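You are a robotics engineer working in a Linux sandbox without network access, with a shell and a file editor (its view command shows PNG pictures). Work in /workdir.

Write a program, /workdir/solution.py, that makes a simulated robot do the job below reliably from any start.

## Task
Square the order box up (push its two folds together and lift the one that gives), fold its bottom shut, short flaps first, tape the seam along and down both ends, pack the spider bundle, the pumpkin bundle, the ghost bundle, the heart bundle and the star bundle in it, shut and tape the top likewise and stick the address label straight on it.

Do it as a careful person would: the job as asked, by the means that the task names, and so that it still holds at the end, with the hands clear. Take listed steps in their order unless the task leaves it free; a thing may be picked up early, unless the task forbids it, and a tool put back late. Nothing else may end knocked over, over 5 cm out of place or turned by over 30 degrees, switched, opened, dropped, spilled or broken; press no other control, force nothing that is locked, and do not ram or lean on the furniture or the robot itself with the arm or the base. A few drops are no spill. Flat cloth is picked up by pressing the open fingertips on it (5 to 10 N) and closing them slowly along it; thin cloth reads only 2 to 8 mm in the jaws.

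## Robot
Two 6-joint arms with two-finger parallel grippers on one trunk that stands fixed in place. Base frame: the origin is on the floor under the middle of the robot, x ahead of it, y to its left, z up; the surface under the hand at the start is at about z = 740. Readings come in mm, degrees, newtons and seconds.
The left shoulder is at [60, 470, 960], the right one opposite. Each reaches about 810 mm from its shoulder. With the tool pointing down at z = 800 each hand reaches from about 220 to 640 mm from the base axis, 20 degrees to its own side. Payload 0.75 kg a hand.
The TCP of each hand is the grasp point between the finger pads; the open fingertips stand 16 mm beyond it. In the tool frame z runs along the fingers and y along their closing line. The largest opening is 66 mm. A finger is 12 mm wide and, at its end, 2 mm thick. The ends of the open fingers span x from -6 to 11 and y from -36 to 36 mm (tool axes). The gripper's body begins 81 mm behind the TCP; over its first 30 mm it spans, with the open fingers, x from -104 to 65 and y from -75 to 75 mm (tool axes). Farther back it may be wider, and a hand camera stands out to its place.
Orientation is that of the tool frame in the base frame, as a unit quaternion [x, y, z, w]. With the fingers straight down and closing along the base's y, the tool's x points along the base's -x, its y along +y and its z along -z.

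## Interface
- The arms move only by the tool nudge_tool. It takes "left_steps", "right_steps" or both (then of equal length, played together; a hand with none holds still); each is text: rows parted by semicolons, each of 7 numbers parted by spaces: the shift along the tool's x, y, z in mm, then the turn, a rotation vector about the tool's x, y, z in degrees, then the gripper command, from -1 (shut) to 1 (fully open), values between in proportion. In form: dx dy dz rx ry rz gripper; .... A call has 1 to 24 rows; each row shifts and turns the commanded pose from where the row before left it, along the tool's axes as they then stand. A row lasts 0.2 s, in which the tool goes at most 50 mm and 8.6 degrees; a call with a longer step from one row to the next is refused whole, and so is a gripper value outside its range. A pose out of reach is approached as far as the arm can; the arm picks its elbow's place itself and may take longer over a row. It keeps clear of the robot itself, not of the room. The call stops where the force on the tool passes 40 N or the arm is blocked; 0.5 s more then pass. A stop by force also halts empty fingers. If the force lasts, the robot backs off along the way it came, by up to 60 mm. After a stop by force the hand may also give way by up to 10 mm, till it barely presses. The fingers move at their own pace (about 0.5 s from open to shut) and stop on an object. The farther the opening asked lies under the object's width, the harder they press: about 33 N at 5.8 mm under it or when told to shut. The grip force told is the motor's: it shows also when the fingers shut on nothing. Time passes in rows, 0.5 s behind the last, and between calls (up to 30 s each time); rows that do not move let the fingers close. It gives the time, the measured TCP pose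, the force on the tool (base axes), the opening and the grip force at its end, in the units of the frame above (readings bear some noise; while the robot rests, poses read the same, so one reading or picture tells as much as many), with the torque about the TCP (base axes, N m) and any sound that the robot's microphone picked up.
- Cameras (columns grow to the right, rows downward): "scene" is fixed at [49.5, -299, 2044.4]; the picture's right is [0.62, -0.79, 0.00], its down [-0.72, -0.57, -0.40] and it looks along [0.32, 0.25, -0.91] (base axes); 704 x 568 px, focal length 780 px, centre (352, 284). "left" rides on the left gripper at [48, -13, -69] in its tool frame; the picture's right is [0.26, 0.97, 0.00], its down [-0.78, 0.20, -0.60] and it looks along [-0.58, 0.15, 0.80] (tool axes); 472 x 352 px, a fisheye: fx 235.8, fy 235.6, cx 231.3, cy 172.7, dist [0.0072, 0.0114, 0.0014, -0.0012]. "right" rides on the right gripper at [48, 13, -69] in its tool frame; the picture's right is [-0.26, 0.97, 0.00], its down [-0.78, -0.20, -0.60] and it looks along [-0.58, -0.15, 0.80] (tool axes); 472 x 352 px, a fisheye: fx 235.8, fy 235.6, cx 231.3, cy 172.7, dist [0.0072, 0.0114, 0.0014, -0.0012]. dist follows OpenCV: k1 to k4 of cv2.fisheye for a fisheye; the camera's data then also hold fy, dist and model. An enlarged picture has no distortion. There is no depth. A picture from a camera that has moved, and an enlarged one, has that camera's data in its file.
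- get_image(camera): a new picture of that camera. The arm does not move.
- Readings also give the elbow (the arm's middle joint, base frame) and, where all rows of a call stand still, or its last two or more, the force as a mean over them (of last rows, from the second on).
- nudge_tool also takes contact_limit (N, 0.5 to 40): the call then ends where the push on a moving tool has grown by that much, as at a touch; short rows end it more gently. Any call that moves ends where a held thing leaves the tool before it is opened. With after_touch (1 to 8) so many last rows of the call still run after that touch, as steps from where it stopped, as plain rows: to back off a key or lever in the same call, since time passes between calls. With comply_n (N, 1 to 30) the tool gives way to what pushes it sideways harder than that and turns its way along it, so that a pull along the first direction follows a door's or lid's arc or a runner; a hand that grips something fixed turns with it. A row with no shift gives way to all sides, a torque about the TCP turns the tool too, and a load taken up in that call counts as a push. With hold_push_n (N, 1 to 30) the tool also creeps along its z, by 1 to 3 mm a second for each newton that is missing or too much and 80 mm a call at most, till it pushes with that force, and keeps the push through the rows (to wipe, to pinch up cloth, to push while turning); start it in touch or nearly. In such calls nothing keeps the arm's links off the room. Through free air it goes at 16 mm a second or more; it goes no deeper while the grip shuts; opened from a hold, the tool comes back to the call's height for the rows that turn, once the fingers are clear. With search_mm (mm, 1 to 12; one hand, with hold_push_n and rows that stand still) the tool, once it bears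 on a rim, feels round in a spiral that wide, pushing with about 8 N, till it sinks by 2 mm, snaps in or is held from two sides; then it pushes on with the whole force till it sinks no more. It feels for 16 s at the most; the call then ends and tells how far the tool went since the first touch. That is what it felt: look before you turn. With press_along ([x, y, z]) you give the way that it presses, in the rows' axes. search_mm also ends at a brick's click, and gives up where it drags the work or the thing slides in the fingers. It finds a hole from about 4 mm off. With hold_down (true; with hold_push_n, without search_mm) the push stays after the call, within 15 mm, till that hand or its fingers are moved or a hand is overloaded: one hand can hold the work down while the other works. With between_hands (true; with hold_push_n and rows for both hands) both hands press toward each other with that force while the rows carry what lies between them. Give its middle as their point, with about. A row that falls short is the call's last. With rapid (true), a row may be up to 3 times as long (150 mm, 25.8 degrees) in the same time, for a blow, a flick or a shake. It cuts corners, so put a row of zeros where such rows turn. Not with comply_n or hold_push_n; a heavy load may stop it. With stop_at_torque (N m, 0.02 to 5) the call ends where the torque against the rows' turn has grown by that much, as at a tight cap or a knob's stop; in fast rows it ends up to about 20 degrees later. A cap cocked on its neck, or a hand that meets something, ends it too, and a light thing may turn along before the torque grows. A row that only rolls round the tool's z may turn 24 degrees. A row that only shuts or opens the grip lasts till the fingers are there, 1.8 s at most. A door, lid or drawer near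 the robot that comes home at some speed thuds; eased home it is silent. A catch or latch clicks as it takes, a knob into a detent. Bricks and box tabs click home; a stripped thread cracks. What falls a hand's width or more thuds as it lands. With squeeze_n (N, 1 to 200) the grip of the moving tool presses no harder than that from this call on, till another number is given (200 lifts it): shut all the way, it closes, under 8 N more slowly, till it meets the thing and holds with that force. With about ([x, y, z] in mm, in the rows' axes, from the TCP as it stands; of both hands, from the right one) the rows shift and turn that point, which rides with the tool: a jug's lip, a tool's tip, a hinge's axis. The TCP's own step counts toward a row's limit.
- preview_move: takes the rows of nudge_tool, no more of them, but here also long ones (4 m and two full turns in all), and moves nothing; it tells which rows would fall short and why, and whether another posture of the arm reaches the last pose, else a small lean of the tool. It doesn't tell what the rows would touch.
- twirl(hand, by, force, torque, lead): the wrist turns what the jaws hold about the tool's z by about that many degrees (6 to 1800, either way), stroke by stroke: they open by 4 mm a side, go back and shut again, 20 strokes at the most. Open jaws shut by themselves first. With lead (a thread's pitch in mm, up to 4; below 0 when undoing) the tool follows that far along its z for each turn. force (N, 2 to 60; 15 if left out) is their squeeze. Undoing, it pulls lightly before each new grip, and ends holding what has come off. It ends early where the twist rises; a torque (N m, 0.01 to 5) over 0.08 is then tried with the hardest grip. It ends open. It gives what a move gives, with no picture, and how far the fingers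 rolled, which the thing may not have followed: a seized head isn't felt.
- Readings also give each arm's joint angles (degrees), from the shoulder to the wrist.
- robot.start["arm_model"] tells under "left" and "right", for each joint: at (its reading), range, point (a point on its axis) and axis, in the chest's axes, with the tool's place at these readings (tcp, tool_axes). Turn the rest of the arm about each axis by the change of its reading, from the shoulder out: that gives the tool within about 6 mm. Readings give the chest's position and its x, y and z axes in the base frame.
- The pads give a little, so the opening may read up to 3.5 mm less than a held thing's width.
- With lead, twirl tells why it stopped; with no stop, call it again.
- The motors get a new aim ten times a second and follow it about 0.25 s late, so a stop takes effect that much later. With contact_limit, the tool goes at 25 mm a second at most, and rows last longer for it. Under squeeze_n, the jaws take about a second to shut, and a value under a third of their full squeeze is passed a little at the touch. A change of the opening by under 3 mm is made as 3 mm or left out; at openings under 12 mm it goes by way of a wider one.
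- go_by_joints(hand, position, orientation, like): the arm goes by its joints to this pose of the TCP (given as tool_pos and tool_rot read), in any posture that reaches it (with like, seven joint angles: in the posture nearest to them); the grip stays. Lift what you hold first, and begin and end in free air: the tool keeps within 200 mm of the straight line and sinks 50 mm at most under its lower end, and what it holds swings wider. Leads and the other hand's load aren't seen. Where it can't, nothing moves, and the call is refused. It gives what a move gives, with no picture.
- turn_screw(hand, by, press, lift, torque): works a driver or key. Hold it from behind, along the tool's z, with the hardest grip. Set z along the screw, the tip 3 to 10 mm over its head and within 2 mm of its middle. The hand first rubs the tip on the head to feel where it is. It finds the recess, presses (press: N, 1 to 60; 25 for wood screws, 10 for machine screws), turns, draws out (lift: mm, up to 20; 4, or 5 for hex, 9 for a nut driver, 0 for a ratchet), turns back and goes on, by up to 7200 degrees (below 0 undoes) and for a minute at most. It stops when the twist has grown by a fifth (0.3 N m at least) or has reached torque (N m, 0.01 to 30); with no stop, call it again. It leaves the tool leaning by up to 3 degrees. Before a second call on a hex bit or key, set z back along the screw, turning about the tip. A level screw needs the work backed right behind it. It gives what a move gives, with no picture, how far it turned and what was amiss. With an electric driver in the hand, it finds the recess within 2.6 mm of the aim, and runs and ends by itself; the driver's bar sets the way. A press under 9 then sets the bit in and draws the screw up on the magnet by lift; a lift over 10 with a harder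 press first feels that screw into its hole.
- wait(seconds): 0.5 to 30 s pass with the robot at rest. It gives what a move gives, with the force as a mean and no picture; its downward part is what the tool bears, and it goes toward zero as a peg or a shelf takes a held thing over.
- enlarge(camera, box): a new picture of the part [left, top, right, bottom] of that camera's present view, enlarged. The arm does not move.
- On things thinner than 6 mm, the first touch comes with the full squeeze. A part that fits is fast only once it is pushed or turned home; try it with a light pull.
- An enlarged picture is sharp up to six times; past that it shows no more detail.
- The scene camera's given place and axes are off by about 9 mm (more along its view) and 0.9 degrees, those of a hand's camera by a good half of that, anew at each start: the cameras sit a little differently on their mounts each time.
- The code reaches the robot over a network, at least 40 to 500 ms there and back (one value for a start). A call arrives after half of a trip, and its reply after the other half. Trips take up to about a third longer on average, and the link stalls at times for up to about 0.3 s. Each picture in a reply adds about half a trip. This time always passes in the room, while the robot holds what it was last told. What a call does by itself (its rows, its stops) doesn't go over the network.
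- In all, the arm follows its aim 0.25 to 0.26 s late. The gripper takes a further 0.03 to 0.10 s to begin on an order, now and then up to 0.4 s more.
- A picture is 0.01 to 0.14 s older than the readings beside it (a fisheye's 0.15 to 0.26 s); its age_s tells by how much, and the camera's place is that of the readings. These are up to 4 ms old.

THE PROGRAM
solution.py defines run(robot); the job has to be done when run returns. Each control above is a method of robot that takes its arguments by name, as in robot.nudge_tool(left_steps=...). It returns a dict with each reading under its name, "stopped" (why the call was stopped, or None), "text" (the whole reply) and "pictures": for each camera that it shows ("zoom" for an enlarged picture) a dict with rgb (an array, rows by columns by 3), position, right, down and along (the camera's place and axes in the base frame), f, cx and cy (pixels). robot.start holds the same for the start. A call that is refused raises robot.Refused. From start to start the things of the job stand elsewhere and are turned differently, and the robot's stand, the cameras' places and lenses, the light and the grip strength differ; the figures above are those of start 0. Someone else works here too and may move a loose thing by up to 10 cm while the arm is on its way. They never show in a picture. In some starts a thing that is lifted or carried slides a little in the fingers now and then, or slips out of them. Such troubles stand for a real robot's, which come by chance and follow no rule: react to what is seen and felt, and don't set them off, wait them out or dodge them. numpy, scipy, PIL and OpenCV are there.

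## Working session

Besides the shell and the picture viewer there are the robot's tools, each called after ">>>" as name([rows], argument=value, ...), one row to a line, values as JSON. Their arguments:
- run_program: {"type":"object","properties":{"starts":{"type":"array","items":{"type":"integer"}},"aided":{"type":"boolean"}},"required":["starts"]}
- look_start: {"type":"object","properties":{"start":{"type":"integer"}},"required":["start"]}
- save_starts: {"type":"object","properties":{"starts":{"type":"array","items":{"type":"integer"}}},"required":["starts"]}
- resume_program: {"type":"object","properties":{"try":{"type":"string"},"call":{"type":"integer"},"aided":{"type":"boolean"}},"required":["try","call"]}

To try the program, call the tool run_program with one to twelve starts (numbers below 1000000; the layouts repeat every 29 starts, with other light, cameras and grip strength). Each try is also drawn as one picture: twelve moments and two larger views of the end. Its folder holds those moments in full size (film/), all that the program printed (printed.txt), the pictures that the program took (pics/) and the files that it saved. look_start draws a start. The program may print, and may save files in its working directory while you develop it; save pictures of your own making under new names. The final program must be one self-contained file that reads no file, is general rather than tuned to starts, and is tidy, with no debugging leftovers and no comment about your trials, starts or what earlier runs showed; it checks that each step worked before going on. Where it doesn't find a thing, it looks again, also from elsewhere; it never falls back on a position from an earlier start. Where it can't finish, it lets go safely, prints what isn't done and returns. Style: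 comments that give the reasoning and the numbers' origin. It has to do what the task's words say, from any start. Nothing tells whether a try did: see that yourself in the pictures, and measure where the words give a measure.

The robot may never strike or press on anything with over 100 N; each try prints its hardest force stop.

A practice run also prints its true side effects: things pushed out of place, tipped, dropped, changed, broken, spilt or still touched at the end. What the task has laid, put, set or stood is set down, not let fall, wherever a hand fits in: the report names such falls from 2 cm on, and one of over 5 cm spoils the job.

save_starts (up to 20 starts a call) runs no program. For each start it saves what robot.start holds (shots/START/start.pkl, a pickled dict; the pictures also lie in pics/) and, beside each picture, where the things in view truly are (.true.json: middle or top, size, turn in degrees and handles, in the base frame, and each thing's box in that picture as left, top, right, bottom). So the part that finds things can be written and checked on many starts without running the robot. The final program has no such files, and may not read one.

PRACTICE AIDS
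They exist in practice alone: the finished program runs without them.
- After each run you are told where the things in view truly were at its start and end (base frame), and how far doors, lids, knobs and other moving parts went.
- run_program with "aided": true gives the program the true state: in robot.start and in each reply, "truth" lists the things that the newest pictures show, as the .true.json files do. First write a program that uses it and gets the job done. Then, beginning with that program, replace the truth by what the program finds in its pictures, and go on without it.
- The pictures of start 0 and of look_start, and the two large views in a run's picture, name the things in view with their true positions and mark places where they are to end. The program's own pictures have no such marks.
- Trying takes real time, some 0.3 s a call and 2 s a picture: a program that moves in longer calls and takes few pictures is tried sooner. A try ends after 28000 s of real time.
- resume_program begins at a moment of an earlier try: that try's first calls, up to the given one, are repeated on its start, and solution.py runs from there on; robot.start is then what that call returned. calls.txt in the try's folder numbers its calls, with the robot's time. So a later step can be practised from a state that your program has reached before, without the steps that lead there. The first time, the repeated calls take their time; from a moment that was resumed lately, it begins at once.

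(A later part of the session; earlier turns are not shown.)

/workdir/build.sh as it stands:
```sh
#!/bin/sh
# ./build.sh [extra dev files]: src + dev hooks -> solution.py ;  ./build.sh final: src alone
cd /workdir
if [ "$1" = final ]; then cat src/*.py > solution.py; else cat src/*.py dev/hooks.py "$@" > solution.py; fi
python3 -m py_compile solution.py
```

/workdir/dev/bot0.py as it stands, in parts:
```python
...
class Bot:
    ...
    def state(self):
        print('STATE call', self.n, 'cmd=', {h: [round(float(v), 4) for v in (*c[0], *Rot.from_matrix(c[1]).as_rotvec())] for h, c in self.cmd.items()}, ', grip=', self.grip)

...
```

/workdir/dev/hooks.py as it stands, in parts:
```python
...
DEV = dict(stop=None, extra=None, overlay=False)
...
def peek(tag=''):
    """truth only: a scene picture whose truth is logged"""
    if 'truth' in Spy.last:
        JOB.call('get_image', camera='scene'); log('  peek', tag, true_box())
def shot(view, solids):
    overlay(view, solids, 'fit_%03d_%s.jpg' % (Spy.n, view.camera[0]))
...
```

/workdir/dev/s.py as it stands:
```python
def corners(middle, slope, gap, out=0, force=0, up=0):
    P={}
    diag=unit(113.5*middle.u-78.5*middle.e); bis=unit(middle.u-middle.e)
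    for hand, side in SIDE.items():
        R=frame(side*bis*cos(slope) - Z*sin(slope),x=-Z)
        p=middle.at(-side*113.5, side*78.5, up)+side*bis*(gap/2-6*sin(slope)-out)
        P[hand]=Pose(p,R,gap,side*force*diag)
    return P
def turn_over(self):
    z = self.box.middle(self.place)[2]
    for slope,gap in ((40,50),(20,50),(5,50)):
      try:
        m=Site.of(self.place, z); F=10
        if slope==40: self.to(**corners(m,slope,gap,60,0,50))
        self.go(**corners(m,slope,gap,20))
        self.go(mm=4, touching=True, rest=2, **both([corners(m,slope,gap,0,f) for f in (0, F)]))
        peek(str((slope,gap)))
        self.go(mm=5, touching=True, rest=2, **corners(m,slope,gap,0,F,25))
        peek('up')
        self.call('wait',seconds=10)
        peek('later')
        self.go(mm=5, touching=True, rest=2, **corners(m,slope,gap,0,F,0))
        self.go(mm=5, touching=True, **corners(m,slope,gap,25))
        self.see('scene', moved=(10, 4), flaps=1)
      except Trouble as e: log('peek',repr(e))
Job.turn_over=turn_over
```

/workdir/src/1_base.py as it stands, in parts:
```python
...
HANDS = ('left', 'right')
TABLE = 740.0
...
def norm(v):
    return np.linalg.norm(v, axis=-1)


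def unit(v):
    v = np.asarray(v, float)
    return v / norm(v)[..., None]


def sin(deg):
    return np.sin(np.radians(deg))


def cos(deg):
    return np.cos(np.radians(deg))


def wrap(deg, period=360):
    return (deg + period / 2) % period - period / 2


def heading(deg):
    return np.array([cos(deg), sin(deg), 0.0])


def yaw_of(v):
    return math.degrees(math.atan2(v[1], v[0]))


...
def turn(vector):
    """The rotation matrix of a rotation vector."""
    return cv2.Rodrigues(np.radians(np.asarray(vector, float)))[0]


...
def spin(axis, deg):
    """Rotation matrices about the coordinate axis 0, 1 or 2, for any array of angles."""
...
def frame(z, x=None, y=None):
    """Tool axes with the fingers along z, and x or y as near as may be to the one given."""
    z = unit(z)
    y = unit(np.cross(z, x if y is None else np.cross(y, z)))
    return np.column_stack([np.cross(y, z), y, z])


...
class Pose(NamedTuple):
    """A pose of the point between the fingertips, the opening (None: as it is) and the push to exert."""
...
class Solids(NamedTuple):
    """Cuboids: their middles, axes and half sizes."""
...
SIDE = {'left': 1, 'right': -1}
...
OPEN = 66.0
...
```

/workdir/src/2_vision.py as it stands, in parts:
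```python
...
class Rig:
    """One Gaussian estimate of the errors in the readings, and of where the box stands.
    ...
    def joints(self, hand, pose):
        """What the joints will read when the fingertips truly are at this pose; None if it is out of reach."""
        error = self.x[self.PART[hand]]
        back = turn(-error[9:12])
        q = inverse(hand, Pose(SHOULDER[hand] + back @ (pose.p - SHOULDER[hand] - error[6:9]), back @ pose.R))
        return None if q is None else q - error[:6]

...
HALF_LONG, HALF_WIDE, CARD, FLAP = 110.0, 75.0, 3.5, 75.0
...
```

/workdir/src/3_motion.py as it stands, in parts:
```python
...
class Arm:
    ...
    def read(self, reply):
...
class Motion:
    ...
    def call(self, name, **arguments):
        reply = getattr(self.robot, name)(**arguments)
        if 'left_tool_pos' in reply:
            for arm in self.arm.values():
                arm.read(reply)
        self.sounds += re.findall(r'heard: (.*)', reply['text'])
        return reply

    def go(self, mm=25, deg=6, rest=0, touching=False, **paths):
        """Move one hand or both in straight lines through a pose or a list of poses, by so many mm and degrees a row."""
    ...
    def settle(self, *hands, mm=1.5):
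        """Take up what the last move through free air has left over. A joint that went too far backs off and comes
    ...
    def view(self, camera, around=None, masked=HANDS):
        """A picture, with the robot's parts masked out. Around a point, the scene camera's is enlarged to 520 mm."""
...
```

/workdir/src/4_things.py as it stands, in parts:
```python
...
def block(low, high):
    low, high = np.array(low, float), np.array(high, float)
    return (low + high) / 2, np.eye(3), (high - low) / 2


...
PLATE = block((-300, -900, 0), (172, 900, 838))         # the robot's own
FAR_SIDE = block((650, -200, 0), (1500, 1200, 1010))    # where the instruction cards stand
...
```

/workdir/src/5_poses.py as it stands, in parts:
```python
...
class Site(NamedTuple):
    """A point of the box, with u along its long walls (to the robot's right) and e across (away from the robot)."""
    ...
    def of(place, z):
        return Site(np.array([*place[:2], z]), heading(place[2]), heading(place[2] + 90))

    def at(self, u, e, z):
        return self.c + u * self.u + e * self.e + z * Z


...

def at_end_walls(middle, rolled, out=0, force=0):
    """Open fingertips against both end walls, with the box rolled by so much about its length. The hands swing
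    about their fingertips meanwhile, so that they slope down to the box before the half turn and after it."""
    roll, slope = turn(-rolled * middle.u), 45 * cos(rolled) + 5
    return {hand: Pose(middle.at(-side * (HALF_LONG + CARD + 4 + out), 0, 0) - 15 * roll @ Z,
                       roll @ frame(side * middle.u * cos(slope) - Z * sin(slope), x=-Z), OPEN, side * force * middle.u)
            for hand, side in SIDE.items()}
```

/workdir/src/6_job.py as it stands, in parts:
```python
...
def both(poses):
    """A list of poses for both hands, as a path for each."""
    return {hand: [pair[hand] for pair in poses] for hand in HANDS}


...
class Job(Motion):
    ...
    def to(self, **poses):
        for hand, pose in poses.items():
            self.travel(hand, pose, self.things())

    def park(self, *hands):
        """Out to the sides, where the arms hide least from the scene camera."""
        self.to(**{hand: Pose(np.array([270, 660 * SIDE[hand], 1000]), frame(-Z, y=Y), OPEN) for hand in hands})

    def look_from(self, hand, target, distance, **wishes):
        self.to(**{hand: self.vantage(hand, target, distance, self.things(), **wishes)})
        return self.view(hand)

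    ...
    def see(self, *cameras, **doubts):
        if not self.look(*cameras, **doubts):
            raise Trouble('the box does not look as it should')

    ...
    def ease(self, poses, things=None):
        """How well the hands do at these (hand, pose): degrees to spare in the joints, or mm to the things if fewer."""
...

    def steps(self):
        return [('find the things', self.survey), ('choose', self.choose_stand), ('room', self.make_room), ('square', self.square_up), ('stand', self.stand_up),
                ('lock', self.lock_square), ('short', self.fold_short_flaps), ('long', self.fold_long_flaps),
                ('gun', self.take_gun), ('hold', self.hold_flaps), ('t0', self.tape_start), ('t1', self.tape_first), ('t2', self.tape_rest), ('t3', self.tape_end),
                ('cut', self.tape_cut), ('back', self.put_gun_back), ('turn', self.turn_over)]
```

```bash
cd /workdir
python3 - <<'E'
s=open('/workdir/src/5_poses.py').read()
a=s.index("def at_end_walls")
s=s[:a]+'''# The box's outer corner from its middle, and the angle of the diagonal to its length.
CORNER = np.array([HALF_LONG, HALF_WIDE]) + CARD
DIAGONAL = yaw_of(CORNER)


def at_corners(site, rolled=0, out=0, force=0, gap=50, up=1):
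    """Open fingers astride the far left and the near right corner: only the pads have any grip on the card.

    The box is rolled by so much about that diagonal. The hands swing about their fingertips meanwhile, so that they
    slope down to it before the half turn and after it. up: 1 has the fisheye camera on top, -1 the second one.
    """
    diagonal, middle = heading(yaw_of(site.u) - DIAGONAL), unit(site.u - site.e)
    roll, slope = turn(rolled * diagonal), 42 * cos(rolled)
    return {hand: Pose(site.c - side * (norm(CORNER) * diagonal - (21 - out) * roll @ middle),
                       roll @ frame(side * middle * cos(slope) - Z * sin(slope), x=up * Z), gap, side * force * diagonal)
            for hand, side in SIDE.items()}


'''
open('/workdir/src/5_poses.py','w').write(s)
E
cat > dev/q10.py <<'E'
exec(open('/workdir/dev/off.py').read())
job=state('runs/055*/state_184*'); job.rig=Rig()
room=Solids.of([PLATE,FAR_SIDE,block((172, -1200, 0), (1500, 1200, TABLE+43))])
def path(S,A,E,sign,up=1):
    P=[at_corners(Site.of(S,839),0,40,up=up)]
    P+=[at_corners(Site.of(S+(A[[0,1,3]]-S)*t,839+(A[2]-839)*t),up=up) for t in (0,.33,.67)]
    P+=[at_corners(Site.of(A[[0,1,3]],A[2]),sign*r,up=up) for r in range(0,181,10)]
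    P+=[at_corners(Site.of(A[[0,1,3]]+(E-A[[0,1,3]])*t,A[2]+(810-A[2])*t),sign*180,up=up) for t in (.33,.67,1)]
    P+=[at_corners(Site.of(E,810),sign*180,40,up=up)]
    return P
def ev(P,v=False):
    w=99
    for h in HANDS:
        Q=[job.rig.joints(h,p[h]) for p in P]
        if any(q is None for q in Q): return -99
        st=np.abs(np.diff(Q,axis=0)).max()
        w=min(w,job.ease([(h,p[h]) for p in P],room),(60-st)/2)
        if v: print(h,np.round(Q).astype(int)[::2].tolist(),st,[round(job.ease([(h,p[h])],room)) for p in P])
    return w
S=np.array([375,-105,-27.])
res=[]
for sign in (1,-1):
  for x in (350,380,410):
    for y in (-90,-130):
      for z in (935,970):
        for yaw in (-15,-30,-45,-60,-75):
          A=np.array([x,y,z,yaw],float)
          res.append((ev(path(S,A,np.array([390,-150,-27.]),sign)),sign,A))
res.sort(key=lambda r:-r[0])
for r in res[:8]: print(r)
ev(path(S,res[0][2],np.array([390,-150,-27.]),res[0][1]),True)
E
python3 dev/q10.py
```

```text
(np.float64(-9.23854737602501), 1, array([ 410., -130.,  970.,  -45.]))
(np.float64(-14.195885843197985), 1, array([ 380., -130.,  970.,  -45.]))
(np.float64(-15.931639084565873), 1, array([ 350., -130.,  970.,  -45.]))
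(np.float64(-21.623921233408197), 1, array([410., -90., 970., -45.]))
(np.float64(-28.21853363026645), 1, array([ 410., -130.,  935.,  -45.]))
(np.float64(-30.08523273383412), 1, array([380., -90., 970., -45.]))
(np.float64(-32.411268251837114), 1, array([350., -90., 970., -45.]))
(np.float64(-32.81512844517312), 1, array([ 350., -130.,  935.,  -45.]))
left [[56, 20, 122, 126, 15, 41], [53, 22, 107, 73, 20, 91], [45, 24, 85, 48, 45, 107], [50, 19, 94, 44, 26, 98], [52, 17, 104, 89, 11, 37], [51, 19, 110, 143, 24, -34], [46, 23, 110, 134, 40, -49], [41, 26, 104, 114, 48, -54], [39, 27, 95, 92, 50, -53], [41, 26, 89, 71, 48, -50], [45, 23, 88, 51, 40, -47], [50, 19, 93, 33, 26, -44], [60, 28, 102, -43, 3, 45], [67, 30, 111, -126, 14, 137]] 78.47709475205002 [9, 6, 14, 26, 39, 30, 20, 11, 5, 9, 18, 27, 34, 39, 42, 43, 43, 43, 42, 39, 34, 28, 20, 7, -3, 5, 8]
right [[10, 33, 97, 52, 69, 53], [13, 25, 103, 55, 66, 61], [10, 10, 106, 53, 66, 76], [9, 4, 119, 70, 55, 46], [6, 7, 127, 93, 60, 7], [3, 18, 126, 102, 80, -24], [2, 31, 114, 95, 97, -44], [3, 39, 98, 84, 108, -57], [5, 41, 83, 72, 112, -70], [7, 37, 77, 59, 109, -83], [9, 28, 82, 50, 98, -98], [10, 18, 93, 47, 83, -113], [10, 35, 88, 44, 83, -129], [7, 47, 76, 39, 88, -135]] 19.907343993848357 [37, 37, 45, 53, 60, 53, 49, 49, 51, 50, 46, 37, 29, 23, 18, 15, 14, 14, 17, 21, 28, 35, 43, 43, 35, 24, 23]
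```

```bash
cd /workdir && cat > dev/q10.py <<'E'
exec(open('/workdir/dev/off.py').read())
job=state('runs/055*/state_184*'); job.rig=Rig()
room=Solids.of([PLATE,FAR_SIDE,block((172, -1200, 0), (1500, 1200, TABLE+43))])
def AC(site, rolled, psi, s0, s1, out=0, up=1):
    diagonal, middle = heading(yaw_of(site.u) - DIAGONAL), heading(yaw_of(site.u)-psi)
    roll, slope = turn(rolled * diagonal), (s0 if abs(rolled)<90 else s1) * cos(rolled)
    mid=25*(sin(psi)*site.u-cos(psi)*site.e)-(4+out)*middle
    return {hand: Pose(site.c - side * (norm(CORNER) * diagonal - roll @ mid),
                       roll @ frame(side * middle * cos(slope) - Z * sin(slope), x=up * Z), 50) for hand, side in SIDE.items()}
def path(S,A,E,sign,k):
    a=A[[0,1,3]]
    P=[AC(Site.of(S,880),0,*k,out=25)]
    P+=[AC(Site.of(S+(a-S)*t,839+(A[2]-839)*min(1,2*t)),0,*k) for t in (0,.25,.5,.75)]
    P+=[AC(Site.of(a,A[2]),sign*r,*k) for r in range(0,181,15)]
    P+=[AC(Site.of(a+(E-a)*t,A[2]+(810-A[2])*t*t),sign*180,*k) for t in (.33,.67,1)]
    P+=[AC(Site.of(E,z),sign*180,*k,out=25) for z in (810,900)]
    return P
def ev(P,v=False):
    w=99
    for h in HANDS:
        Q=[job.rig.joints(h,p[h]) for p in P]
        if any(q is None for q in Q): return -99
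        st=np.abs(np.diff(Q,axis=0)).max()
        w=min(w,job.ease([(h,p[h]) for p in P],room),(90-st)/2)
        if v: print(h,np.round(Q).astype(int)[::2].tolist(),st,[round(job.ease([(h,p[h])],room)) for p in P])
    return w
from scipy.optimize import differential_evolution as de
S=np.array([375,-105,-28.])
for sign in (1,-1):
    def f(x,v=False): return -ev(path(S,x[:4],x[4:7],sign,x[7:]),v)
    r=de(f,[(360,430),(-200,-80),(930,1000),(-70,-10),(360,400),(-220,-150),(-55,-5),(30,60),(20,50),(35,55)],popsize=6,maxiter=25,seed=1,polish=False)
    print(sign,r.fun,r.x); f(r.x,True)
E
time python3 dev/q10.py
```

```text
1 -23.304717016202616 [ 386.  -100.7  985.2  -62.5  391.9 -202.7  -21.2   52.1   31.4   55. ]
left [[50, 19, 121, 118, 29, 41], [45, 21, 109, 90, 36, 63], [37, 25, 85, 65, 62, 81], [36, 28, 80, 61, 63, 68], [37, 22, 94, 75, 49, 29], [35, 24, 97, 89, 54, -12], [33, 31, 84, 77, 68, -31], [36, 35, 65, 54, 77, -35], [43, 28, 68, 32, 67, -41], [55, 22, 82, 10, 42, -17], [71, 47, 70, -31, 37, 54], [73, 35, 73, -27, 45, 49]] 36.71021666586219 [23, 25, 30, 44, 45, 36, 42, 46, 43, 44, 46, 44, 39, 36, 35, 37, 42, 46, 36, 29, 23, 25, 35]
right [[8, 27, 106, 65, 70, 50], [11, 17, 116, 72, 62, 55], [15, -5, 128, 75, 49, 71], [23, -13, 142, 105, 33, 40], [22, -1, 151, 142, 62, -25], [13, 21, 143, 126, 95, -58], [8, 29, 119, 93, 103, -77], [10, 24, 99, 64, 98, -83], [18, 11, 99, 43, 81, -89], [15, 12, 97, 35, 79, -108], [11, 42, 79, 26, 84, -139], [9, 38, 68, 25, 99, -135]] 38.543133029470525 [43, 25, 53, 53, 43, 32, 27, 30, 27, 29, 31, 25, 23, 24, 28, 34, 45, 57, 47, 42, 25, 25, 27]
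-1 99.0 [ 409.9 -104.5  959.5  -19.   369.6 -167.9  -47.6   31.9   41.    46. ]
left [[63, 15, 120, -147, 5, -30], [64, 17, 112, -64, 5, -112], [64, 13, 105, -32, 16, -142], [60, 12, 106, 15, 11, -177], [53, 14, 115, 130, 24, 89], [58, 19, 123, 173, 46, 80], [69, 20, 120, -144, 50, 82], [73, 17, 108, -96, 38, 67], [65, 14, 100, -40, 27, 32], [56, 17, 98, 18, 22, -24], [52, 39, 90, 63, 25, -86], [50, 27, 93, 49, 32, -71]] 339.998530701345 [-1, 3, -1, 9, 10, 12, -2, 7, 18, 22, 2, 8, 31, 38, 32, 26, 21, 16, 16, 16, 19, 19, 26]
real	0m29.765s
user	0m29.783s
sys	0m0.090s
```

```bash
cd /workdir && python3 - <<'E'
s=open('/workdir/src/5_poses.py').read()
a=s.index("def at_corners")
s=s[:a]+'''def at_corners(site, rolled=0, out=0, force=0, gap=50):
    """Open fingers astride the far left and the near right corner: only the pads have any grip on the card.

    The box is rolled by so much about that diagonal. The hands swing about their fingertips meanwhile, so that they
    slope down to it before the half turn and after it. The angles keep the left wrist from standing straight.
    """
    diagonal, way = heading(yaw_of(site.u) - DIAGONAL), heading(yaw_of(site.u) - 50)
    roll, slope = turn(rolled * diagonal), (32 if rolled < 90 else 55) * cos(rolled)
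    tips = 25 * (sin(50) * site.u - cos(50) * site.e) - (4 + out) * way
    return {hand: Pose(site.c - side * (norm(CORNER) * diagonal - roll @ tips),
                       roll @ frame(side * way * cos(slope) - Z * sin(slope), x=Z), gap, side * force * diagonal)
            for hand, side in SIDE.items()}


'''
open('/workdir/src/5_poses.py','w').write(s)
s=open('/workdir/src/6_job.py').read()
a=s.index("    def turn_over(self):"); b=s.index("    def steps(self):")
s=s[:a]+'''    def take_corners(self, z, force):
        self.to(**at_corners(Site.of(self.place, z + 60), out=50))
        self.see('left', 'right', 'scene', moved=(6, 2), flaps=2)
        site = Site.of(self.place, z)
        self.go(**at_corners(site, out=20))
        self.settle(*HANDS, mm=3)
        self.go(mm=4, touching=True, rest=2, **both([at_corners(site), at_corners(site, force=force)]))

    def leave_corners(self, site, rolled, up):
        self.go(mm=5, touching=True, rest=2, **at_corners(site, rolled, gap=OPEN))
        self.go(mm=12, **both([at_corners(site._replace(c=site.c + rise * Z), rolled, 30, gap=OPEN) for rise in (5, up)]))

    def turn_over(self):
        """Hold the box between both hands and roll it over in the air, where its flaps swing clear of all."""
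        new = np.array([390, -200, -90.0])
        # The corners are taken about where the box balances, 99 mm up now and 70 mm up afterwards.
        self.take_corners(TABLE + 99, 10)
        peek()
        start, high, end = np.r_[self.place, TABLE + 99], np.array([385, -105, -60, 985.0]), np.r_[new + [0, 0, 2 * DIAGONAL], TABLE + 64]
        up = [(start + (high - start) * [t, t, t, min(1, 2 * t + 0.2)], 0) for t in np.linspace(0, 1, 9)]
        over = [(high, rolled) for rolled in range(10, 181, 10)]
        down = [(high + (end - high) * [t, t, t, 0.8 * t * t], 180) for t in np.linspace(0, 1, 9)[1:]] + [(end, 180)]
        for part in (up, over[:9], over[9:], down):
            self.go(mm=12, deg=4, touching=True, **both([at_corners(Site.of(at[:3], at[3]), rolled, force=10) for at, rolled in part]))
            peek()
        self.leave_corners(Site.of(end[:3], end[3]), 180, 130)
        self.box.far_flaps, self.box.flaps, self.place = 90, np.zeros(4), new
        self.see('left', 'right', 'scene', moved=(20, 8), flaps=4)

'''+s[b:]
open('/workdir/src/6_job.py','w').write(s)
E
echo "" > dev/s.py; ./build.sh dev/s.py
```

```text
(no output)
```

>>> resume_program(try="060_start12", call=280, aided=true)

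```text
start 12: the program ran to its end; ended at 498 s after 13 calls; force stops 0; side effects: order carton is still touched; order carton right is still touched; order carton back is still touched; order carton left is still touched; picture: runs/065_start12/film.png
truly, at the start (base frame, mm): order box middle [480.0, -113.0, 742.0], turned -96.0 degrees; spider bundle middle [350.0, 157.0, 769.0], turned 104.0 degrees; order box inside top [440.0, -109.0, 818.0], turned -96.0 degrees; pumpkin bundle middle [450.0, 133.0, 769.0], turned 104.0 degrees; ghost bundle middle [428.0, 224.0, 769.0], turned 104.0 degrees; heart bundle middle [543.0, 155.0, 769.0], turned 104.0 degrees; star bundle middle [520.0, 246.0, 769.0], turned 104.0 degrees; address label middle [610.0, -295.0, 815.0], turned -96.0 degrees; order picking board middle [442.0, 179.0, 747.0], turned 104.0 degrees; order box left bottom flap middle [404.0, -70.0, 748.0], turned to 0.0 degrees (shut 90.0, open 0.0); order box front bottom flap middle [396.0, -105.0, 742.0], turned to 0.0 degrees (shut 90.0, open 0.0); order box left wall middle [483.0, -78.0, 748.0], turned to 2.0 degrees (shut 90.0, open 0.0); order box back bottom flap middle [381.0, -254.0, 751.0], turned to 0.0 degrees (shut 90.0, open 0.0); order box right bottom flap middle [382.0, -289.0, 744.0], turned to -0.0 degrees (shut 90.0, open 0.0); order box back wall middle [465.0, -262.0, 751.0], turned to 178.0 degrees (shut 90.0, open 0.0); order box left top flap middle [563.0, -86.0, 748.0], turned to 0.0 degrees (shut 90.0, open 0.0)
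truly, at the end (base frame, mm): order box middle [348.0, -147.0, 924.0], turned -89.0 degrees; spider bundle middle [350.0, 157.0, 769.0], turned 104.0 degrees; order box inside top [317.0, -102.0, 990.0], turned -89.0 degrees; pumpkin bundle middle [450.0, 133.0, 769.0], turned 104.0 degrees; ghost bundle middle [428.0, 224.0, 769.0], turned 104.0 degrees; heart bundle middle [543.0, 155.0, 769.0], turned 104.0 degrees; star bundle middle [520.0, 246.0, 769.0], turned 104.0 degrees; address label middle [610.0, -295.0, 815.0], turned -96.0 degrees; order box left wall middle [356.0, -10.0, 922.0], turned to 91.4 degrees (shut 90.0, open 0.0); order box right wall middle [358.0, -195.0, 1049.0], turned to 91.4 degrees (shut 90.0, open 0.0); order box right top flap middle [437.0, -199.0, 1041.0], turned to 0.0 degrees (shut 90.0, open 0.0); order box left top flap middle [435.0, -15.0, 915.0], turned to -0.0 degrees (shut 90.0, open 0.0); order box left bottom flap middle [315.0, -39.0, 949.0], turned to 89.9 degrees (shut 90.0, open 0.0); order box right bottom flap middle [316.0, -162.0, 1030.0], turned to 89.9 degrees (shut 90.0, open 0.0); order box back wall middle [365.0, -58.0, 1047.0], turned to 88.6 degrees (shut 90.0, open 0.0); order box front top flap middle [432.0, -152.0, 916.0], turned to 0.7 degrees (shut 90.0, open 0.0)
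truly, parts that move: order box left bottom flap turns from 90 (shut) to 0 (open) degrees: 0 at the start, 0 to 90 on the way, 89.9 at the end; order box front bottom flap turns from 90 (shut) to 0 (open) degrees: 0 at the start, 0 to 90.1 on the way, 90.1 at the end; order box left wall turns from 90 (shut) to 0 (open) degrees: 2 at the start, 2 to 91.6 on the way, 91.4 at the end; order box back bottom flap turns from 90 (shut) to 0 (open) degrees: 0 at the start, 0 to 90.3 on the way, 90.3 at the end; order box right bottom flap turns from 90 (shut) to 0 (open) degrees: -0 at the start, -0 to 90 on the way, 89.9 at the end; order box back wall turns from 90 (shut) to 0 (open) degrees: 178 at the start, 88.4 to 178 on the way, 88.6 at the end; order box left top flap turns from 90 (shut) to 0 (open) degrees: 0 at the start, 0 to 0 on the way, -0 at the end; order box right wall turns from 90 (shut) to 0 (open) degrees: 91.6 at the start, 91.4 to 91.6 on the way, 91.4 at the end
mismatch [-0.1 -0.1  0.2] 469.4
280 resumed /workdir/runs/060_start12/state_280_469.4.pkl
293 FAILED turn Stopped('stopped in row 5 (left hand): the held thing left the tool; the commanded pose is now the measured one') [('turn_over', 1590), ('go', 741), ('play', 1655), ('play', 764)]
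```

```bash
cd /workdir; ./lg 065 80 settle 210 | sed 's/ bb=.*//'
```

```text
280 resumed /workdir/runs/060_start12/state_280_469.4.pkl
280 ===== 16 turn
281 to/travel l [314 80 904] err [0.6 -0.8 5.5] F [4 -2 -2] w 50 q [40 13 125 96 42 50]
282 to/travel r [382 -244 899] err [-2.2 -0.8 0.4] F [0 -1 2] w 50 q [8 13 125 71 62 47]
285 fit l+r+s ok 282 0.87 s2 [348.8 -82.1 -39.2] shear 92 [90. 90. 90. 90.] | true front [300. -143. 861.] yaw -39.0 tilt 90
286 turn_over/take_corners l [316 48 842] err [1.3 -2.1 2.8] F [-2 3 2] w 50 q [43 26 121 107 41 37] | r [384 -214 840] err [0.9 0.5 1. ] F [-3 -1 2] w 50 q [13 24 125 81 57 36]
288 turn_over/take_corners l [314 28 840] err [-1.5 -2.1 0.6] F [-7 18 2] w 52 q [46 27 118 108 40 39] | r [387 -196 840] err [4.1 -2. 1.1] F [4 -16 0] w 52 q [16 25 124 85 55 37]
289 peek front [304. -146. 863.] yaw -37.0 tilt 90 b=88 lb=90 l=92 rb=90 r=92
290 turn_over l [391 11 983] err [-2.6 -1. -2.4] F [-6 17 -1] w 51 q [36 30 78 61 68 82] | r [378 -226 987] err [1.7 -3.8 1.8] F [6 -13 -1] w 51 q [16 -9 132 77 45 72]
291 peek front [318. -148. 1008.] yaw -58.0 tilt 91 b=88 lb=90 l=92 rb=90 r=92
293 STOP stopped in row 5 (left hand): the held thing left the tool; the commanded pose is now the measured one
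293 turn_over l [389 10 980] err [0. 0. 0.] F [0 3 0] w 50 q [37 24 100 94 55 -26] | r [378 -220 986] err [0. 0. 0.] F [0 -3 0] w 50 q [9 23 136 113 96 -64]
293 FAILED turn Stopped('stopped in row 5 (left hand): the held thing left the tool; the commanded pose is now the measured one') [('turn_over', 1590), ('go', 741), ('play', 1655), ('play', 764)]
```

```bash
cd /workdir && python3 - <<'E'
s=open('/workdir/src/5_poses.py').read()
s=s.replace("def at_corners(site, rolled=0, out=0, force=0, gap=50):","def at_corners(site, rolled=0, out=0, force=0):")
s=s.replace("(32 if rolled < 90 else 55)","(32 if rolled < 90 else 52)").replace("tips = 25 * (","tips = OPEN / 2 * (").replace("x=Z), gap, side * force * diagonal)","x=Z), OPEN, side * force * diagonal)")
open('/workdir/src/5_poses.py','w').write(s)
s=open('/workdir/src/6_job.py').read()
s=s.replace("self.go(mm=5, touching=True, rest=2, **at_corners(site, rolled, gap=OPEN))","self.go(mm=5, touching=True, **at_corners(site, rolled, 5))").replace("rolled, 30, gap=OPEN)","rolled, 35)")
open('/workdir/src/6_job.py','w').write(s)
E
./build.sh dev/s.py
```

```text
(no output)
```

>>> resume_program(try="060_start12", call=280, aided=true)

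```text
start 12: the program ran to its end; ended at 518 s after 26 calls; force stops 0; side effects: none; picture: runs/066_start12/film.png
truly, at the start (base frame, mm): order box middle [480.0, -113.0, 742.0], turned -96.0 degrees; spider bundle middle [350.0, 157.0, 769.0], turned 104.0 degrees; order box inside top [440.0, -109.0, 818.0], turned -96.0 degrees; pumpkin bundle middle [450.0, 133.0, 769.0], turned 104.0 degrees; ghost bundle middle [428.0, 224.0, 769.0], turned 104.0 degrees; heart bundle middle [543.0, 155.0, 769.0], turned 104.0 degrees; star bundle middle [520.0, 246.0, 769.0], turned 104.0 degrees; address label middle [610.0, -295.0, 815.0], turned -96.0 degrees; order picking board middle [442.0, 179.0, 747.0], turned 104.0 degrees; order box left bottom flap middle [404.0, -70.0, 748.0], turned to 0.0 degrees (shut 90.0, open 0.0); order box front bottom flap middle [396.0, -105.0, 742.0], turned to 0.0 degrees (shut 90.0, open 0.0); order box left wall middle [483.0, -78.0, 748.0], turned to 2.0 degrees (shut 90.0, open 0.0); order box back bottom flap middle [381.0, -254.0, 751.0], turned to 0.0 degrees (shut 90.0, open 0.0); order box right bottom flap middle [382.0, -289.0, 744.0], turned to -0.0 degrees (shut 90.0, open 0.0); order box back wall middle [465.0, -262.0, 751.0], turned to 178.0 degrees (shut 90.0, open 0.0); order box left top flap middle [563.0, -86.0, 748.0], turned to 0.0 degrees (shut 90.0, open 0.0)
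truly, at the end (base frame, mm): order box middle [463.0, -202.0, 787.0], turned -90.0 degrees; spider bundle middle [350.0, 157.0, 769.0], turned 104.0 degrees; pumpkin bundle middle [450.0, 133.0, 769.0], turned 104.0 degrees; ghost bundle middle [428.0, 224.0, 769.0], turned 104.0 degrees; heart bundle middle [543.0, 155.0, 769.0], turned 104.0 degrees; star bundle middle [520.0, 246.0, 769.0], turned 104.0 degrees; address label middle [610.0, -295.0, 815.0], turned -96.0 degrees; order box left top flap middle [386.0, -88.0, 867.0], turned to -0.0 degrees (shut 90.0, open 0.0); order box right top flap middle [387.0, -312.0, 867.0], turned to 0.0 degrees (shut 90.0, open 0.0); order box front top flap middle [463.0, -202.0, 871.0], turned to 0.8 degrees (shut 90.0, open 0.0); order box back top flap middle [310.0, -199.0, 871.0], turned to -0.1 degrees (shut 90.0, open 0.0); order box left wall middle [386.0, -88.0, 787.0], turned to 91.3 degrees (shut 90.0, open 0.0); order box right wall middle [387.0, -312.0, 787.0], turned to 91.3 degrees (shut 90.0, open 0.0); order box back wall middle [310.0, -199.0, 787.0], turned to 88.7 degrees (shut 90.0, open 0.0); order box right bottom flap middle [388.0, -274.0, 745.0], turned to 89.8 degrees (shut 90.0, open 0.0); order box left bottom flap middle [385.0, -127.0, 745.0], turned to 89.8 degrees (shut 90.0, open 0.0)
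truly, parts that move: order box left bottom flap turns from 90 (shut) to 0 (open) degrees: 0 at the start, 0 to 90 on the way, 89.8 at the end; order box front bottom flap turns from 90 (shut) to 0 (open) degrees: 0 at the start, 0 to 90.1 on the way, 90.1 at the end; order box left wall turns from 90 (shut) to 0 (open) degrees: 2 at the start, 2 to 91.6 on the way, 91.3 at the end; order box back bottom flap turns from 90 (shut) to 0 (open) degrees: 0 at the start, 0 to 90.3 on the way, 90.3 at the end; order box right bottom flap turns from 90 (shut) to 0 (open) degrees: -0 at the start, -0 to 90 on the way, 89.8 at the end; order box back wall turns from 90 (shut) to 0 (open) degrees: 178 at the start, 88.4 to 178 on the way, 88.7 at the end; order box left top flap turns from 90 (shut) to 0 (open) degrees: 0 at the start, 0 to 0 on the way, -0 at the end; order box right wall turns from 90 (shut) to 0 (open) degrees: 91.6 at the start, 91.3 to 91.6 on the way, 91.3 at the end
mismatch [-0.1 -0.1  0.2] 469.4
280 resumed /workdir/runs/060_start12/state_280_469.4.pkl
17@306 DONE
```

```bash
cd /workdir; ./lg 066 80 settle 210 | sed 's/ bb=.*//'
```

```text
280 resumed /workdir/runs/060_start12/state_280_469.4.pkl
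280 ===== 16 turn
281 to/travel l [316 71 905] err [1. -1.5 5.7] F [1 0 2] w 66 q [41 14 124 96 41 51]
282 to/travel r [380 -236 899] err [-2.4 -0.5 0. ] F [0 -1 2] w 66 q [9 13 125 72 61 47]
285 fit l+r+s ok 288 0.88 s2 [348.8 -82. -39.2] shear 92 [90. 90. 90. 90.] | true front [300. -143. 861.] yaw -39.0 tilt 90
286 turn_over/take_corners l [318 41 842] err [1.5 -1.4 2.6] F [-2 3 2] w 66 q [44 26 119 107 41 38] | r [382 -207 840] err [1. -0.4 1.1] F [-3 -1 2] w 66 q [14 24 125 83 56 35]
288 turn_over/take_corners l [316 22 839] err [-0.3 0.1 0.3] F [-9 21 4] w 66 q [46 28 116 108 39 40] | r [384 -188 839] err [2.8 -2.2 0.1] F [2 -18 0] w 66 q [17 25 124 85 55 37]
289 peek front [303. -144. 862.] yaw -38.0 tilt 90
290 turn_over l [391 4 982] err [-1.3 0.6 -2.7] F [-5 17 -2] w 66 q [37 31 76 60 68 83] | r [378 -216 987] err [-0. -2.3 1.7] F [5 -14 -1] w 66 q [18 -8 132 78 44 72]
291 peek front [318. -146. 1007.] yaw -59.0 tilt 90
293 turn_over l [387 1 978] err [-7.3 -2.1 -4.7] F [-3 9 -2] w 66 q [37 26 97 92 56 -30] | r [377 -211 987] err [0.5 2.7 -0.4] F [-4 -7 3] w 66 q [10 25 131 110 98 -69]
294 peek front [354. -148. 920.] yaw -94.0 tilt 35 b=89 lb=90 l=91 rb=90 r=91
296 turn_over l [398 3 981] err [2.4 -1. -4.3] F [5 6 0] w 66 q [47 22 80 25 48 -45] | r [374 -212 984] err [0.1 1.7 -1.2] F [4 -8 0] w 66 q [21 4 106 42 68 -97]
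297 peek front [444. -154. 961.] yaw -129.0 tilt 93 b=89 l=91 rb=90 r=91
299 turn_over l [330 -113 812] err [0.3 -3.5 7.6] F [-12 19 10] w 66 q [71 47 72 -37 33 58] | r [445 -294 810] err [-5. -2.9 6.2] F [8 -14 12] w 66 q [11 42 81 29 84 -141]
300 peek front [463. -204. 787.] yaw -90.0 tilt 90 b=89 lb=90 l=91 rb=90 r=91
301 turn_over/leave_corners l [325 -104 800] err [-0.4 2.3 -3.9] F [2 -3 -2] w 66 q [71 47 74 -39 33 59] | r [451 -293 802] err [-3.3 1.2 -1.9] F [-6 0 1] w 66 q [11 44 79 29 84 -141]
302 turn_over/leave_corners l [301 -86 926] err [-2. 1.1 -8.1] F [0 -1 -2] w 66 q [74 32 76 -30 46 49] | r [476 -313 928] err [-1.2 0.6 -6.3] F [-1 0 -2] w 66 q [8 38 65 29 104 -133]
305 fit l+r+s ok 238 0.90 s8 [389.3 -201.3 -90.2] shear 90 [-1. 0. 2. 1.] | true front [463. -202. 787.] yaw -90.0 tilt 90 b=89 lb=90 l=91 rb=90 r=91
```

```bash
cd /workdir && sed -i 's/np.r_\[new + \[0, 0, 2 \* DIAGONAL\], TABLE + 64\]/np.r_[new + [0, 0, 2 * DIAGONAL], TABLE + 67]/; s/rolled, force=10) for at/rolled, force=13) for at/' src/6_job.py
cat > dev/b1.py <<'E'
exec(open('/workdir/dev/off.py').read())
for st in range(29):
    job,T=shot(st); b=T['order picking board']; R=spin(2,b['yaw'])
    if st==0:
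        for n,t in T.items():
            if 'bundle' in n or 'board' in n or 'label' in n: print(t)
    print(st,b['centre'],b['yaw'],' '.join('%s %s %d'%(n[:2],((np.array(T[n+' bundle']['centre'])-b['centre'])@R)[:2].round().astype(int),wrap(T[n+' bundle']['yaw']-b['yaw'])) for n in ('spider','pumpkin','ghost','heart','star') if n+' bundle' in T))
E
python3 dev/b1.py
cat > dev/s.py <<'E'
def extra(job):
    job.park('right')
    c=np.array([*job.board[:2],783.])
    job.view('scene',c)
    for d in (400,260): job.look_from('left',c,d,steep=75)
    site=Site.of(job.board,783)
    job.park('left'); job.view('scene',c)
    job.call('enlarge',camera='scene',box=[290,130,450,260])
DEV['extra']=extra
E
./build.sh dev/s.py
```

```text
{'name': 'spider bundle', 'centre': [563.0, 216.0, 769.0], 'size': [80.0, 55.0, 30.0], 'yaw': -96.0, 'tilt': 0, 'foot_top_z': [753.0, 784.0]}
{'name': 'pumpkin bundle', 'centre': [476.0, 273.0, 769.0], 'size': [55.0, 62.0, 30.0], 'yaw': -96.0, 'tilt': 0, 'foot_top_z': [753.0, 784.0], 'box': [394, 92, 430, 131]}
{'name': 'ghost bundle', 'centre': [466.0, 179.0, 769.0], 'size': [55.0, 65.0, 30.0], 'yaw': -96.0, 'tilt': 0, 'foot_top_z': [753.0, 784.0], 'box': [354, 96, 392, 124]}
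{'name': 'heart bundle', 'centre': [382.0, 283.0, 769.0], 'size': [61.0, 55.0, 30.0], 'yaw': -96.0, 'tilt': 0, 'foot_top_z': [753.0, 784.0], 'box': [392, 43, 437, 89]}
{'name': 'star bundle', 'centre': [372.0, 190.0, 769.0], 'size': [58.0, 55.0, 30.0], 'yaw': -96.0, 'tilt': 0, 'foot_top_z': [753.0, 784.0], 'box': [351, 45, 396, 90]}
{'name': 'address label', 'centre': [652.0, -268.0, 815.0], 'size': [62.0, 100.0, 0.0], 'yaw': -90.0, 'tilt': 0, 'foot_top_z': [814.0, 816.0], 'box': [167, 242, 210, 270]}
{'name': 'order picking board', 'centre': [468.0, 226.0, 747.0], 'size': [190.0, 280.0, 14.0], 'yaw': -96.0, 'tilt': 0, 'foot_top_z': [740.0, 753.0], 'box': [329, 11, 447, 134]}
0 [468.0, 226.0, 747.0] -96.0 sp [ 0 96] 0 pu [-48   3] 0 gh [47  3] 0 he [-48 -91] 0 st [ 46 -92] 0
1 [562.0, 211.0, 747.0] 92.0 sp [ 0 95] 0 pu [-47   3] 0 gh [47  2] 0 he [-47 -92] 0 st [ 47 -92] 0
2 [358.0, 233.0, 747.0] 8.0 sp [ 1 95] 0 pu [-47   4] 0 gh [47  3] 0 he [-48 -91] 0 st [ 47 -92] 0
3 [455.0, 187.0, 747.0] -95.0 sp [-1 94] 0 pu [-47   3] 0 gh [47  3] 0 he [-46 -92] 0 st [ 47 -92] 0
4 [445.0, 195.0, 747.0] -90.0 sp [ 0 95] 0 pu [-47   3] 0 gh [47  3] 0 he [-47 -92] 0 st [ 47 -92] 0
5 [394.0, 204.0, 747.0] -92.0 sp [ 0 95] 0 pu [-47   3] 0 gh [47  4] 0 he [-47 -92] 0 st [ 47 -91] 0
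6 [455.0, 190.0, 747.0] -89.0 sp [ 1 94] 0 pu [-47   3] 0 gh [47  2] 0 he [-48 -92] 0 st [ 46 -93] 0
7 [510.0, 63.0, 747.0] -98.0 sp [ 0 95] 0 pu [-47   3] 0 gh [47  3] 0 he [-47 -92] 0 st [ 47 -92] 0
8 [439.0, 93.0, 747.0] -91.0 sp [-1 95] 0 pu [-47   2] 0 gh [47  3] 0 he [-46 -93] 0 st [ 48 -92] 0
9 [347.0, 152.0, 747.0] -179.0 sp [ 1 95] 0 pu [-47   3] 0 gh [47  3] 0 he [-48 -92] 0 st [ 46 -92] 0
10 [412.0, 163.0, 747.0] 90.0 sp [ 0 95] 0 pu [-47   3] 0 gh [47  3] 0 he [-47 -92] 0 st [ 47 -92] 0
11 [395.0, 295.0, 747.0] -90.0 sp [ 0 95] 0 pu [-47   3] 0 gh [47  3] 0 he [-47 -92] 0 st [ 47 -92] 0
12 [442.0, 179.0, 747.0] 104.0 sp [ 1 95] 0 pu [-47   3] 0 gh [47  3] 0 he [-48 -92] 0 st [ 46 -92] 0
13 [512.0, 238.0, 747.0] -91.0 sp [-1 95] 0 pu [-47   3] 0 gh [47  3] 0 he [-47 -92] 0 st [ 47 -92] 0
14 [497.0, 188.0, 747.0] -89.0 sp [ 0 95] 0 pu [-47   3] 0 gh [47  3] 0 he [-47 -92] 0 st [ 47 -92] 0
15 [451.0, 254.0, 747.0] -94.0 sp [-1 95] 0 pu [-47   3] 0 gh [47  3] 0 he [-47 -92] 0 st [ 47 -92] 0Traceback (most recent call last):
  File "/workdir/dev/b1.py", line 3, in <module>
    job,T=shot(st); b=T['order picking board']; R=spin(2,b['yaw'])
                      ~^^^^^^^^^^^^^^^^^^^^^^^
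KeyError: 'order picking board'
```

>>> resume_program(try="066_start12", call=306, aided=true)

```text
start 12: the program ran to its end; ended at 537 s after 10 calls; force stops 0; side effects: none; picture: runs/067_start12/film.png
truly, at the start (base frame, mm): order box middle [480.0, -113.0, 742.0], turned -96.0 degrees; spider bundle middle [350.0, 157.0, 769.0], turned 104.0 degrees; order box inside top [440.0, -109.0, 818.0], turned -96.0 degrees; pumpkin bundle middle [450.0, 133.0, 769.0], turned 104.0 degrees; ghost bundle middle [428.0, 224.0, 769.0], turned 104.0 degrees; heart bundle middle [543.0, 155.0, 769.0], turned 104.0 degrees; star bundle middle [520.0, 246.0, 769.0], turned 104.0 degrees; address label middle [610.0, -295.0, 815.0], turned -96.0 degrees; order picking board middle [442.0, 179.0, 747.0], turned 104.0 degrees; order box left bottom flap middle [404.0, -70.0, 748.0], turned to 0.0 degrees (shut 90.0, open 0.0); order box front bottom flap middle [396.0, -105.0, 742.0], turned to 0.0 degrees (shut 90.0, open 0.0); order box left wall middle [483.0, -78.0, 748.0], turned to 2.0 degrees (shut 90.0, open 0.0); order box back bottom flap middle [381.0, -254.0, 751.0], turned to 0.0 degrees (shut 90.0, open 0.0); order box right bottom flap middle [382.0, -289.0, 744.0], turned to -0.0 degrees (shut 90.0, open 0.0); order box back wall middle [465.0, -262.0, 751.0], turned to 178.0 degrees (shut 90.0, open 0.0); order box left top flap middle [563.0, -86.0, 748.0], turned to 0.0 degrees (shut 90.0, open 0.0)
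truly, at the end (base frame, mm): order box middle [463.0, -202.0, 787.0], turned -90.0 degrees; spider bundle middle [350.0, 157.0, 769.0], turned 104.0 degrees; order box inside top [387.0, -202.0, 748.0], turned -90.0 degrees; pumpkin bundle middle [450.0, 133.0, 769.0], turned 104.0 degrees; ghost bundle middle [428.0, 224.0, 769.0], turned 104.0 degrees; heart bundle middle [543.0, 155.0, 769.0], turned 104.0 degrees; star bundle middle [520.0, 246.0, 769.0], turned 104.0 degrees; address label middle [610.0, -295.0, 815.0], turned -96.0 degrees; folded orange t-shirt middle [480.0, -735.0, 771.0], turned -89.0 degrees; folded orange t-shirt middle [490.0, -731.0, 750.0], turned -91.0 degrees; air coupler middle [535.0, 710.0, 770.0], turned -90.0 degrees; red dot pointer middle [535.0, 780.0, 772.0], turned -90.0 degrees; red tape gun middle [473.0, -464.0, 769.0], turned 5.0 degrees; order box right top flap middle [387.0, -312.0, 867.0], turned to 0.0 degrees (shut 90.0, open 0.0); lock ring middle [603.0, 710.0, 758.0], turned -90.0 degrees; order box right wall middle [387.0, -312.0, 787.0], turned to 91.3 degrees (shut 90.0, open 0.0)
truly, parts that move: order box left bottom flap turns from 90 (shut) to 0 (open) degrees: 0 at the start, 0 to 90 on the way, 89.8 at the end; order box front bottom flap turns from 90 (shut) to 0 (open) degrees: 0 at the start, 0 to 90.1 on the way, 90 at the end; order box left wall turns from 90 (shut) to 0 (open) degrees: 2 at the start, 2 to 91.6 on the way, 91.3 at the end; order box back bottom flap turns from 90 (shut) to 0 (open) degrees: 0 at the start, 0 to 90.3 on the way, 90.1 at the end; order box right bottom flap turns from 90 (shut) to 0 (open) degrees: -0 at the start, -0 to 90 on the way, 89.8 at the end;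 order box back wall turns from 90 (shut) to 0 (open) degrees: 178 at the start, 88.4 to 178 on the way, 88.7 at the end; order box left top flap turns from 90 (shut) to 0 (open) degrees: 0 at the start, 0 to 0 on the way, -0 at the end; order box right wall turns from 90 (shut) to 0 (open) degrees: 91.6 at the start, 91.3 to 91.6 on the way, 91.3 at the end
mismatch [ 0.  -0.1  0. ] 518.2
306 resumed /workdir/runs/066_start12/state_306_518.2.pkl
DONE
```

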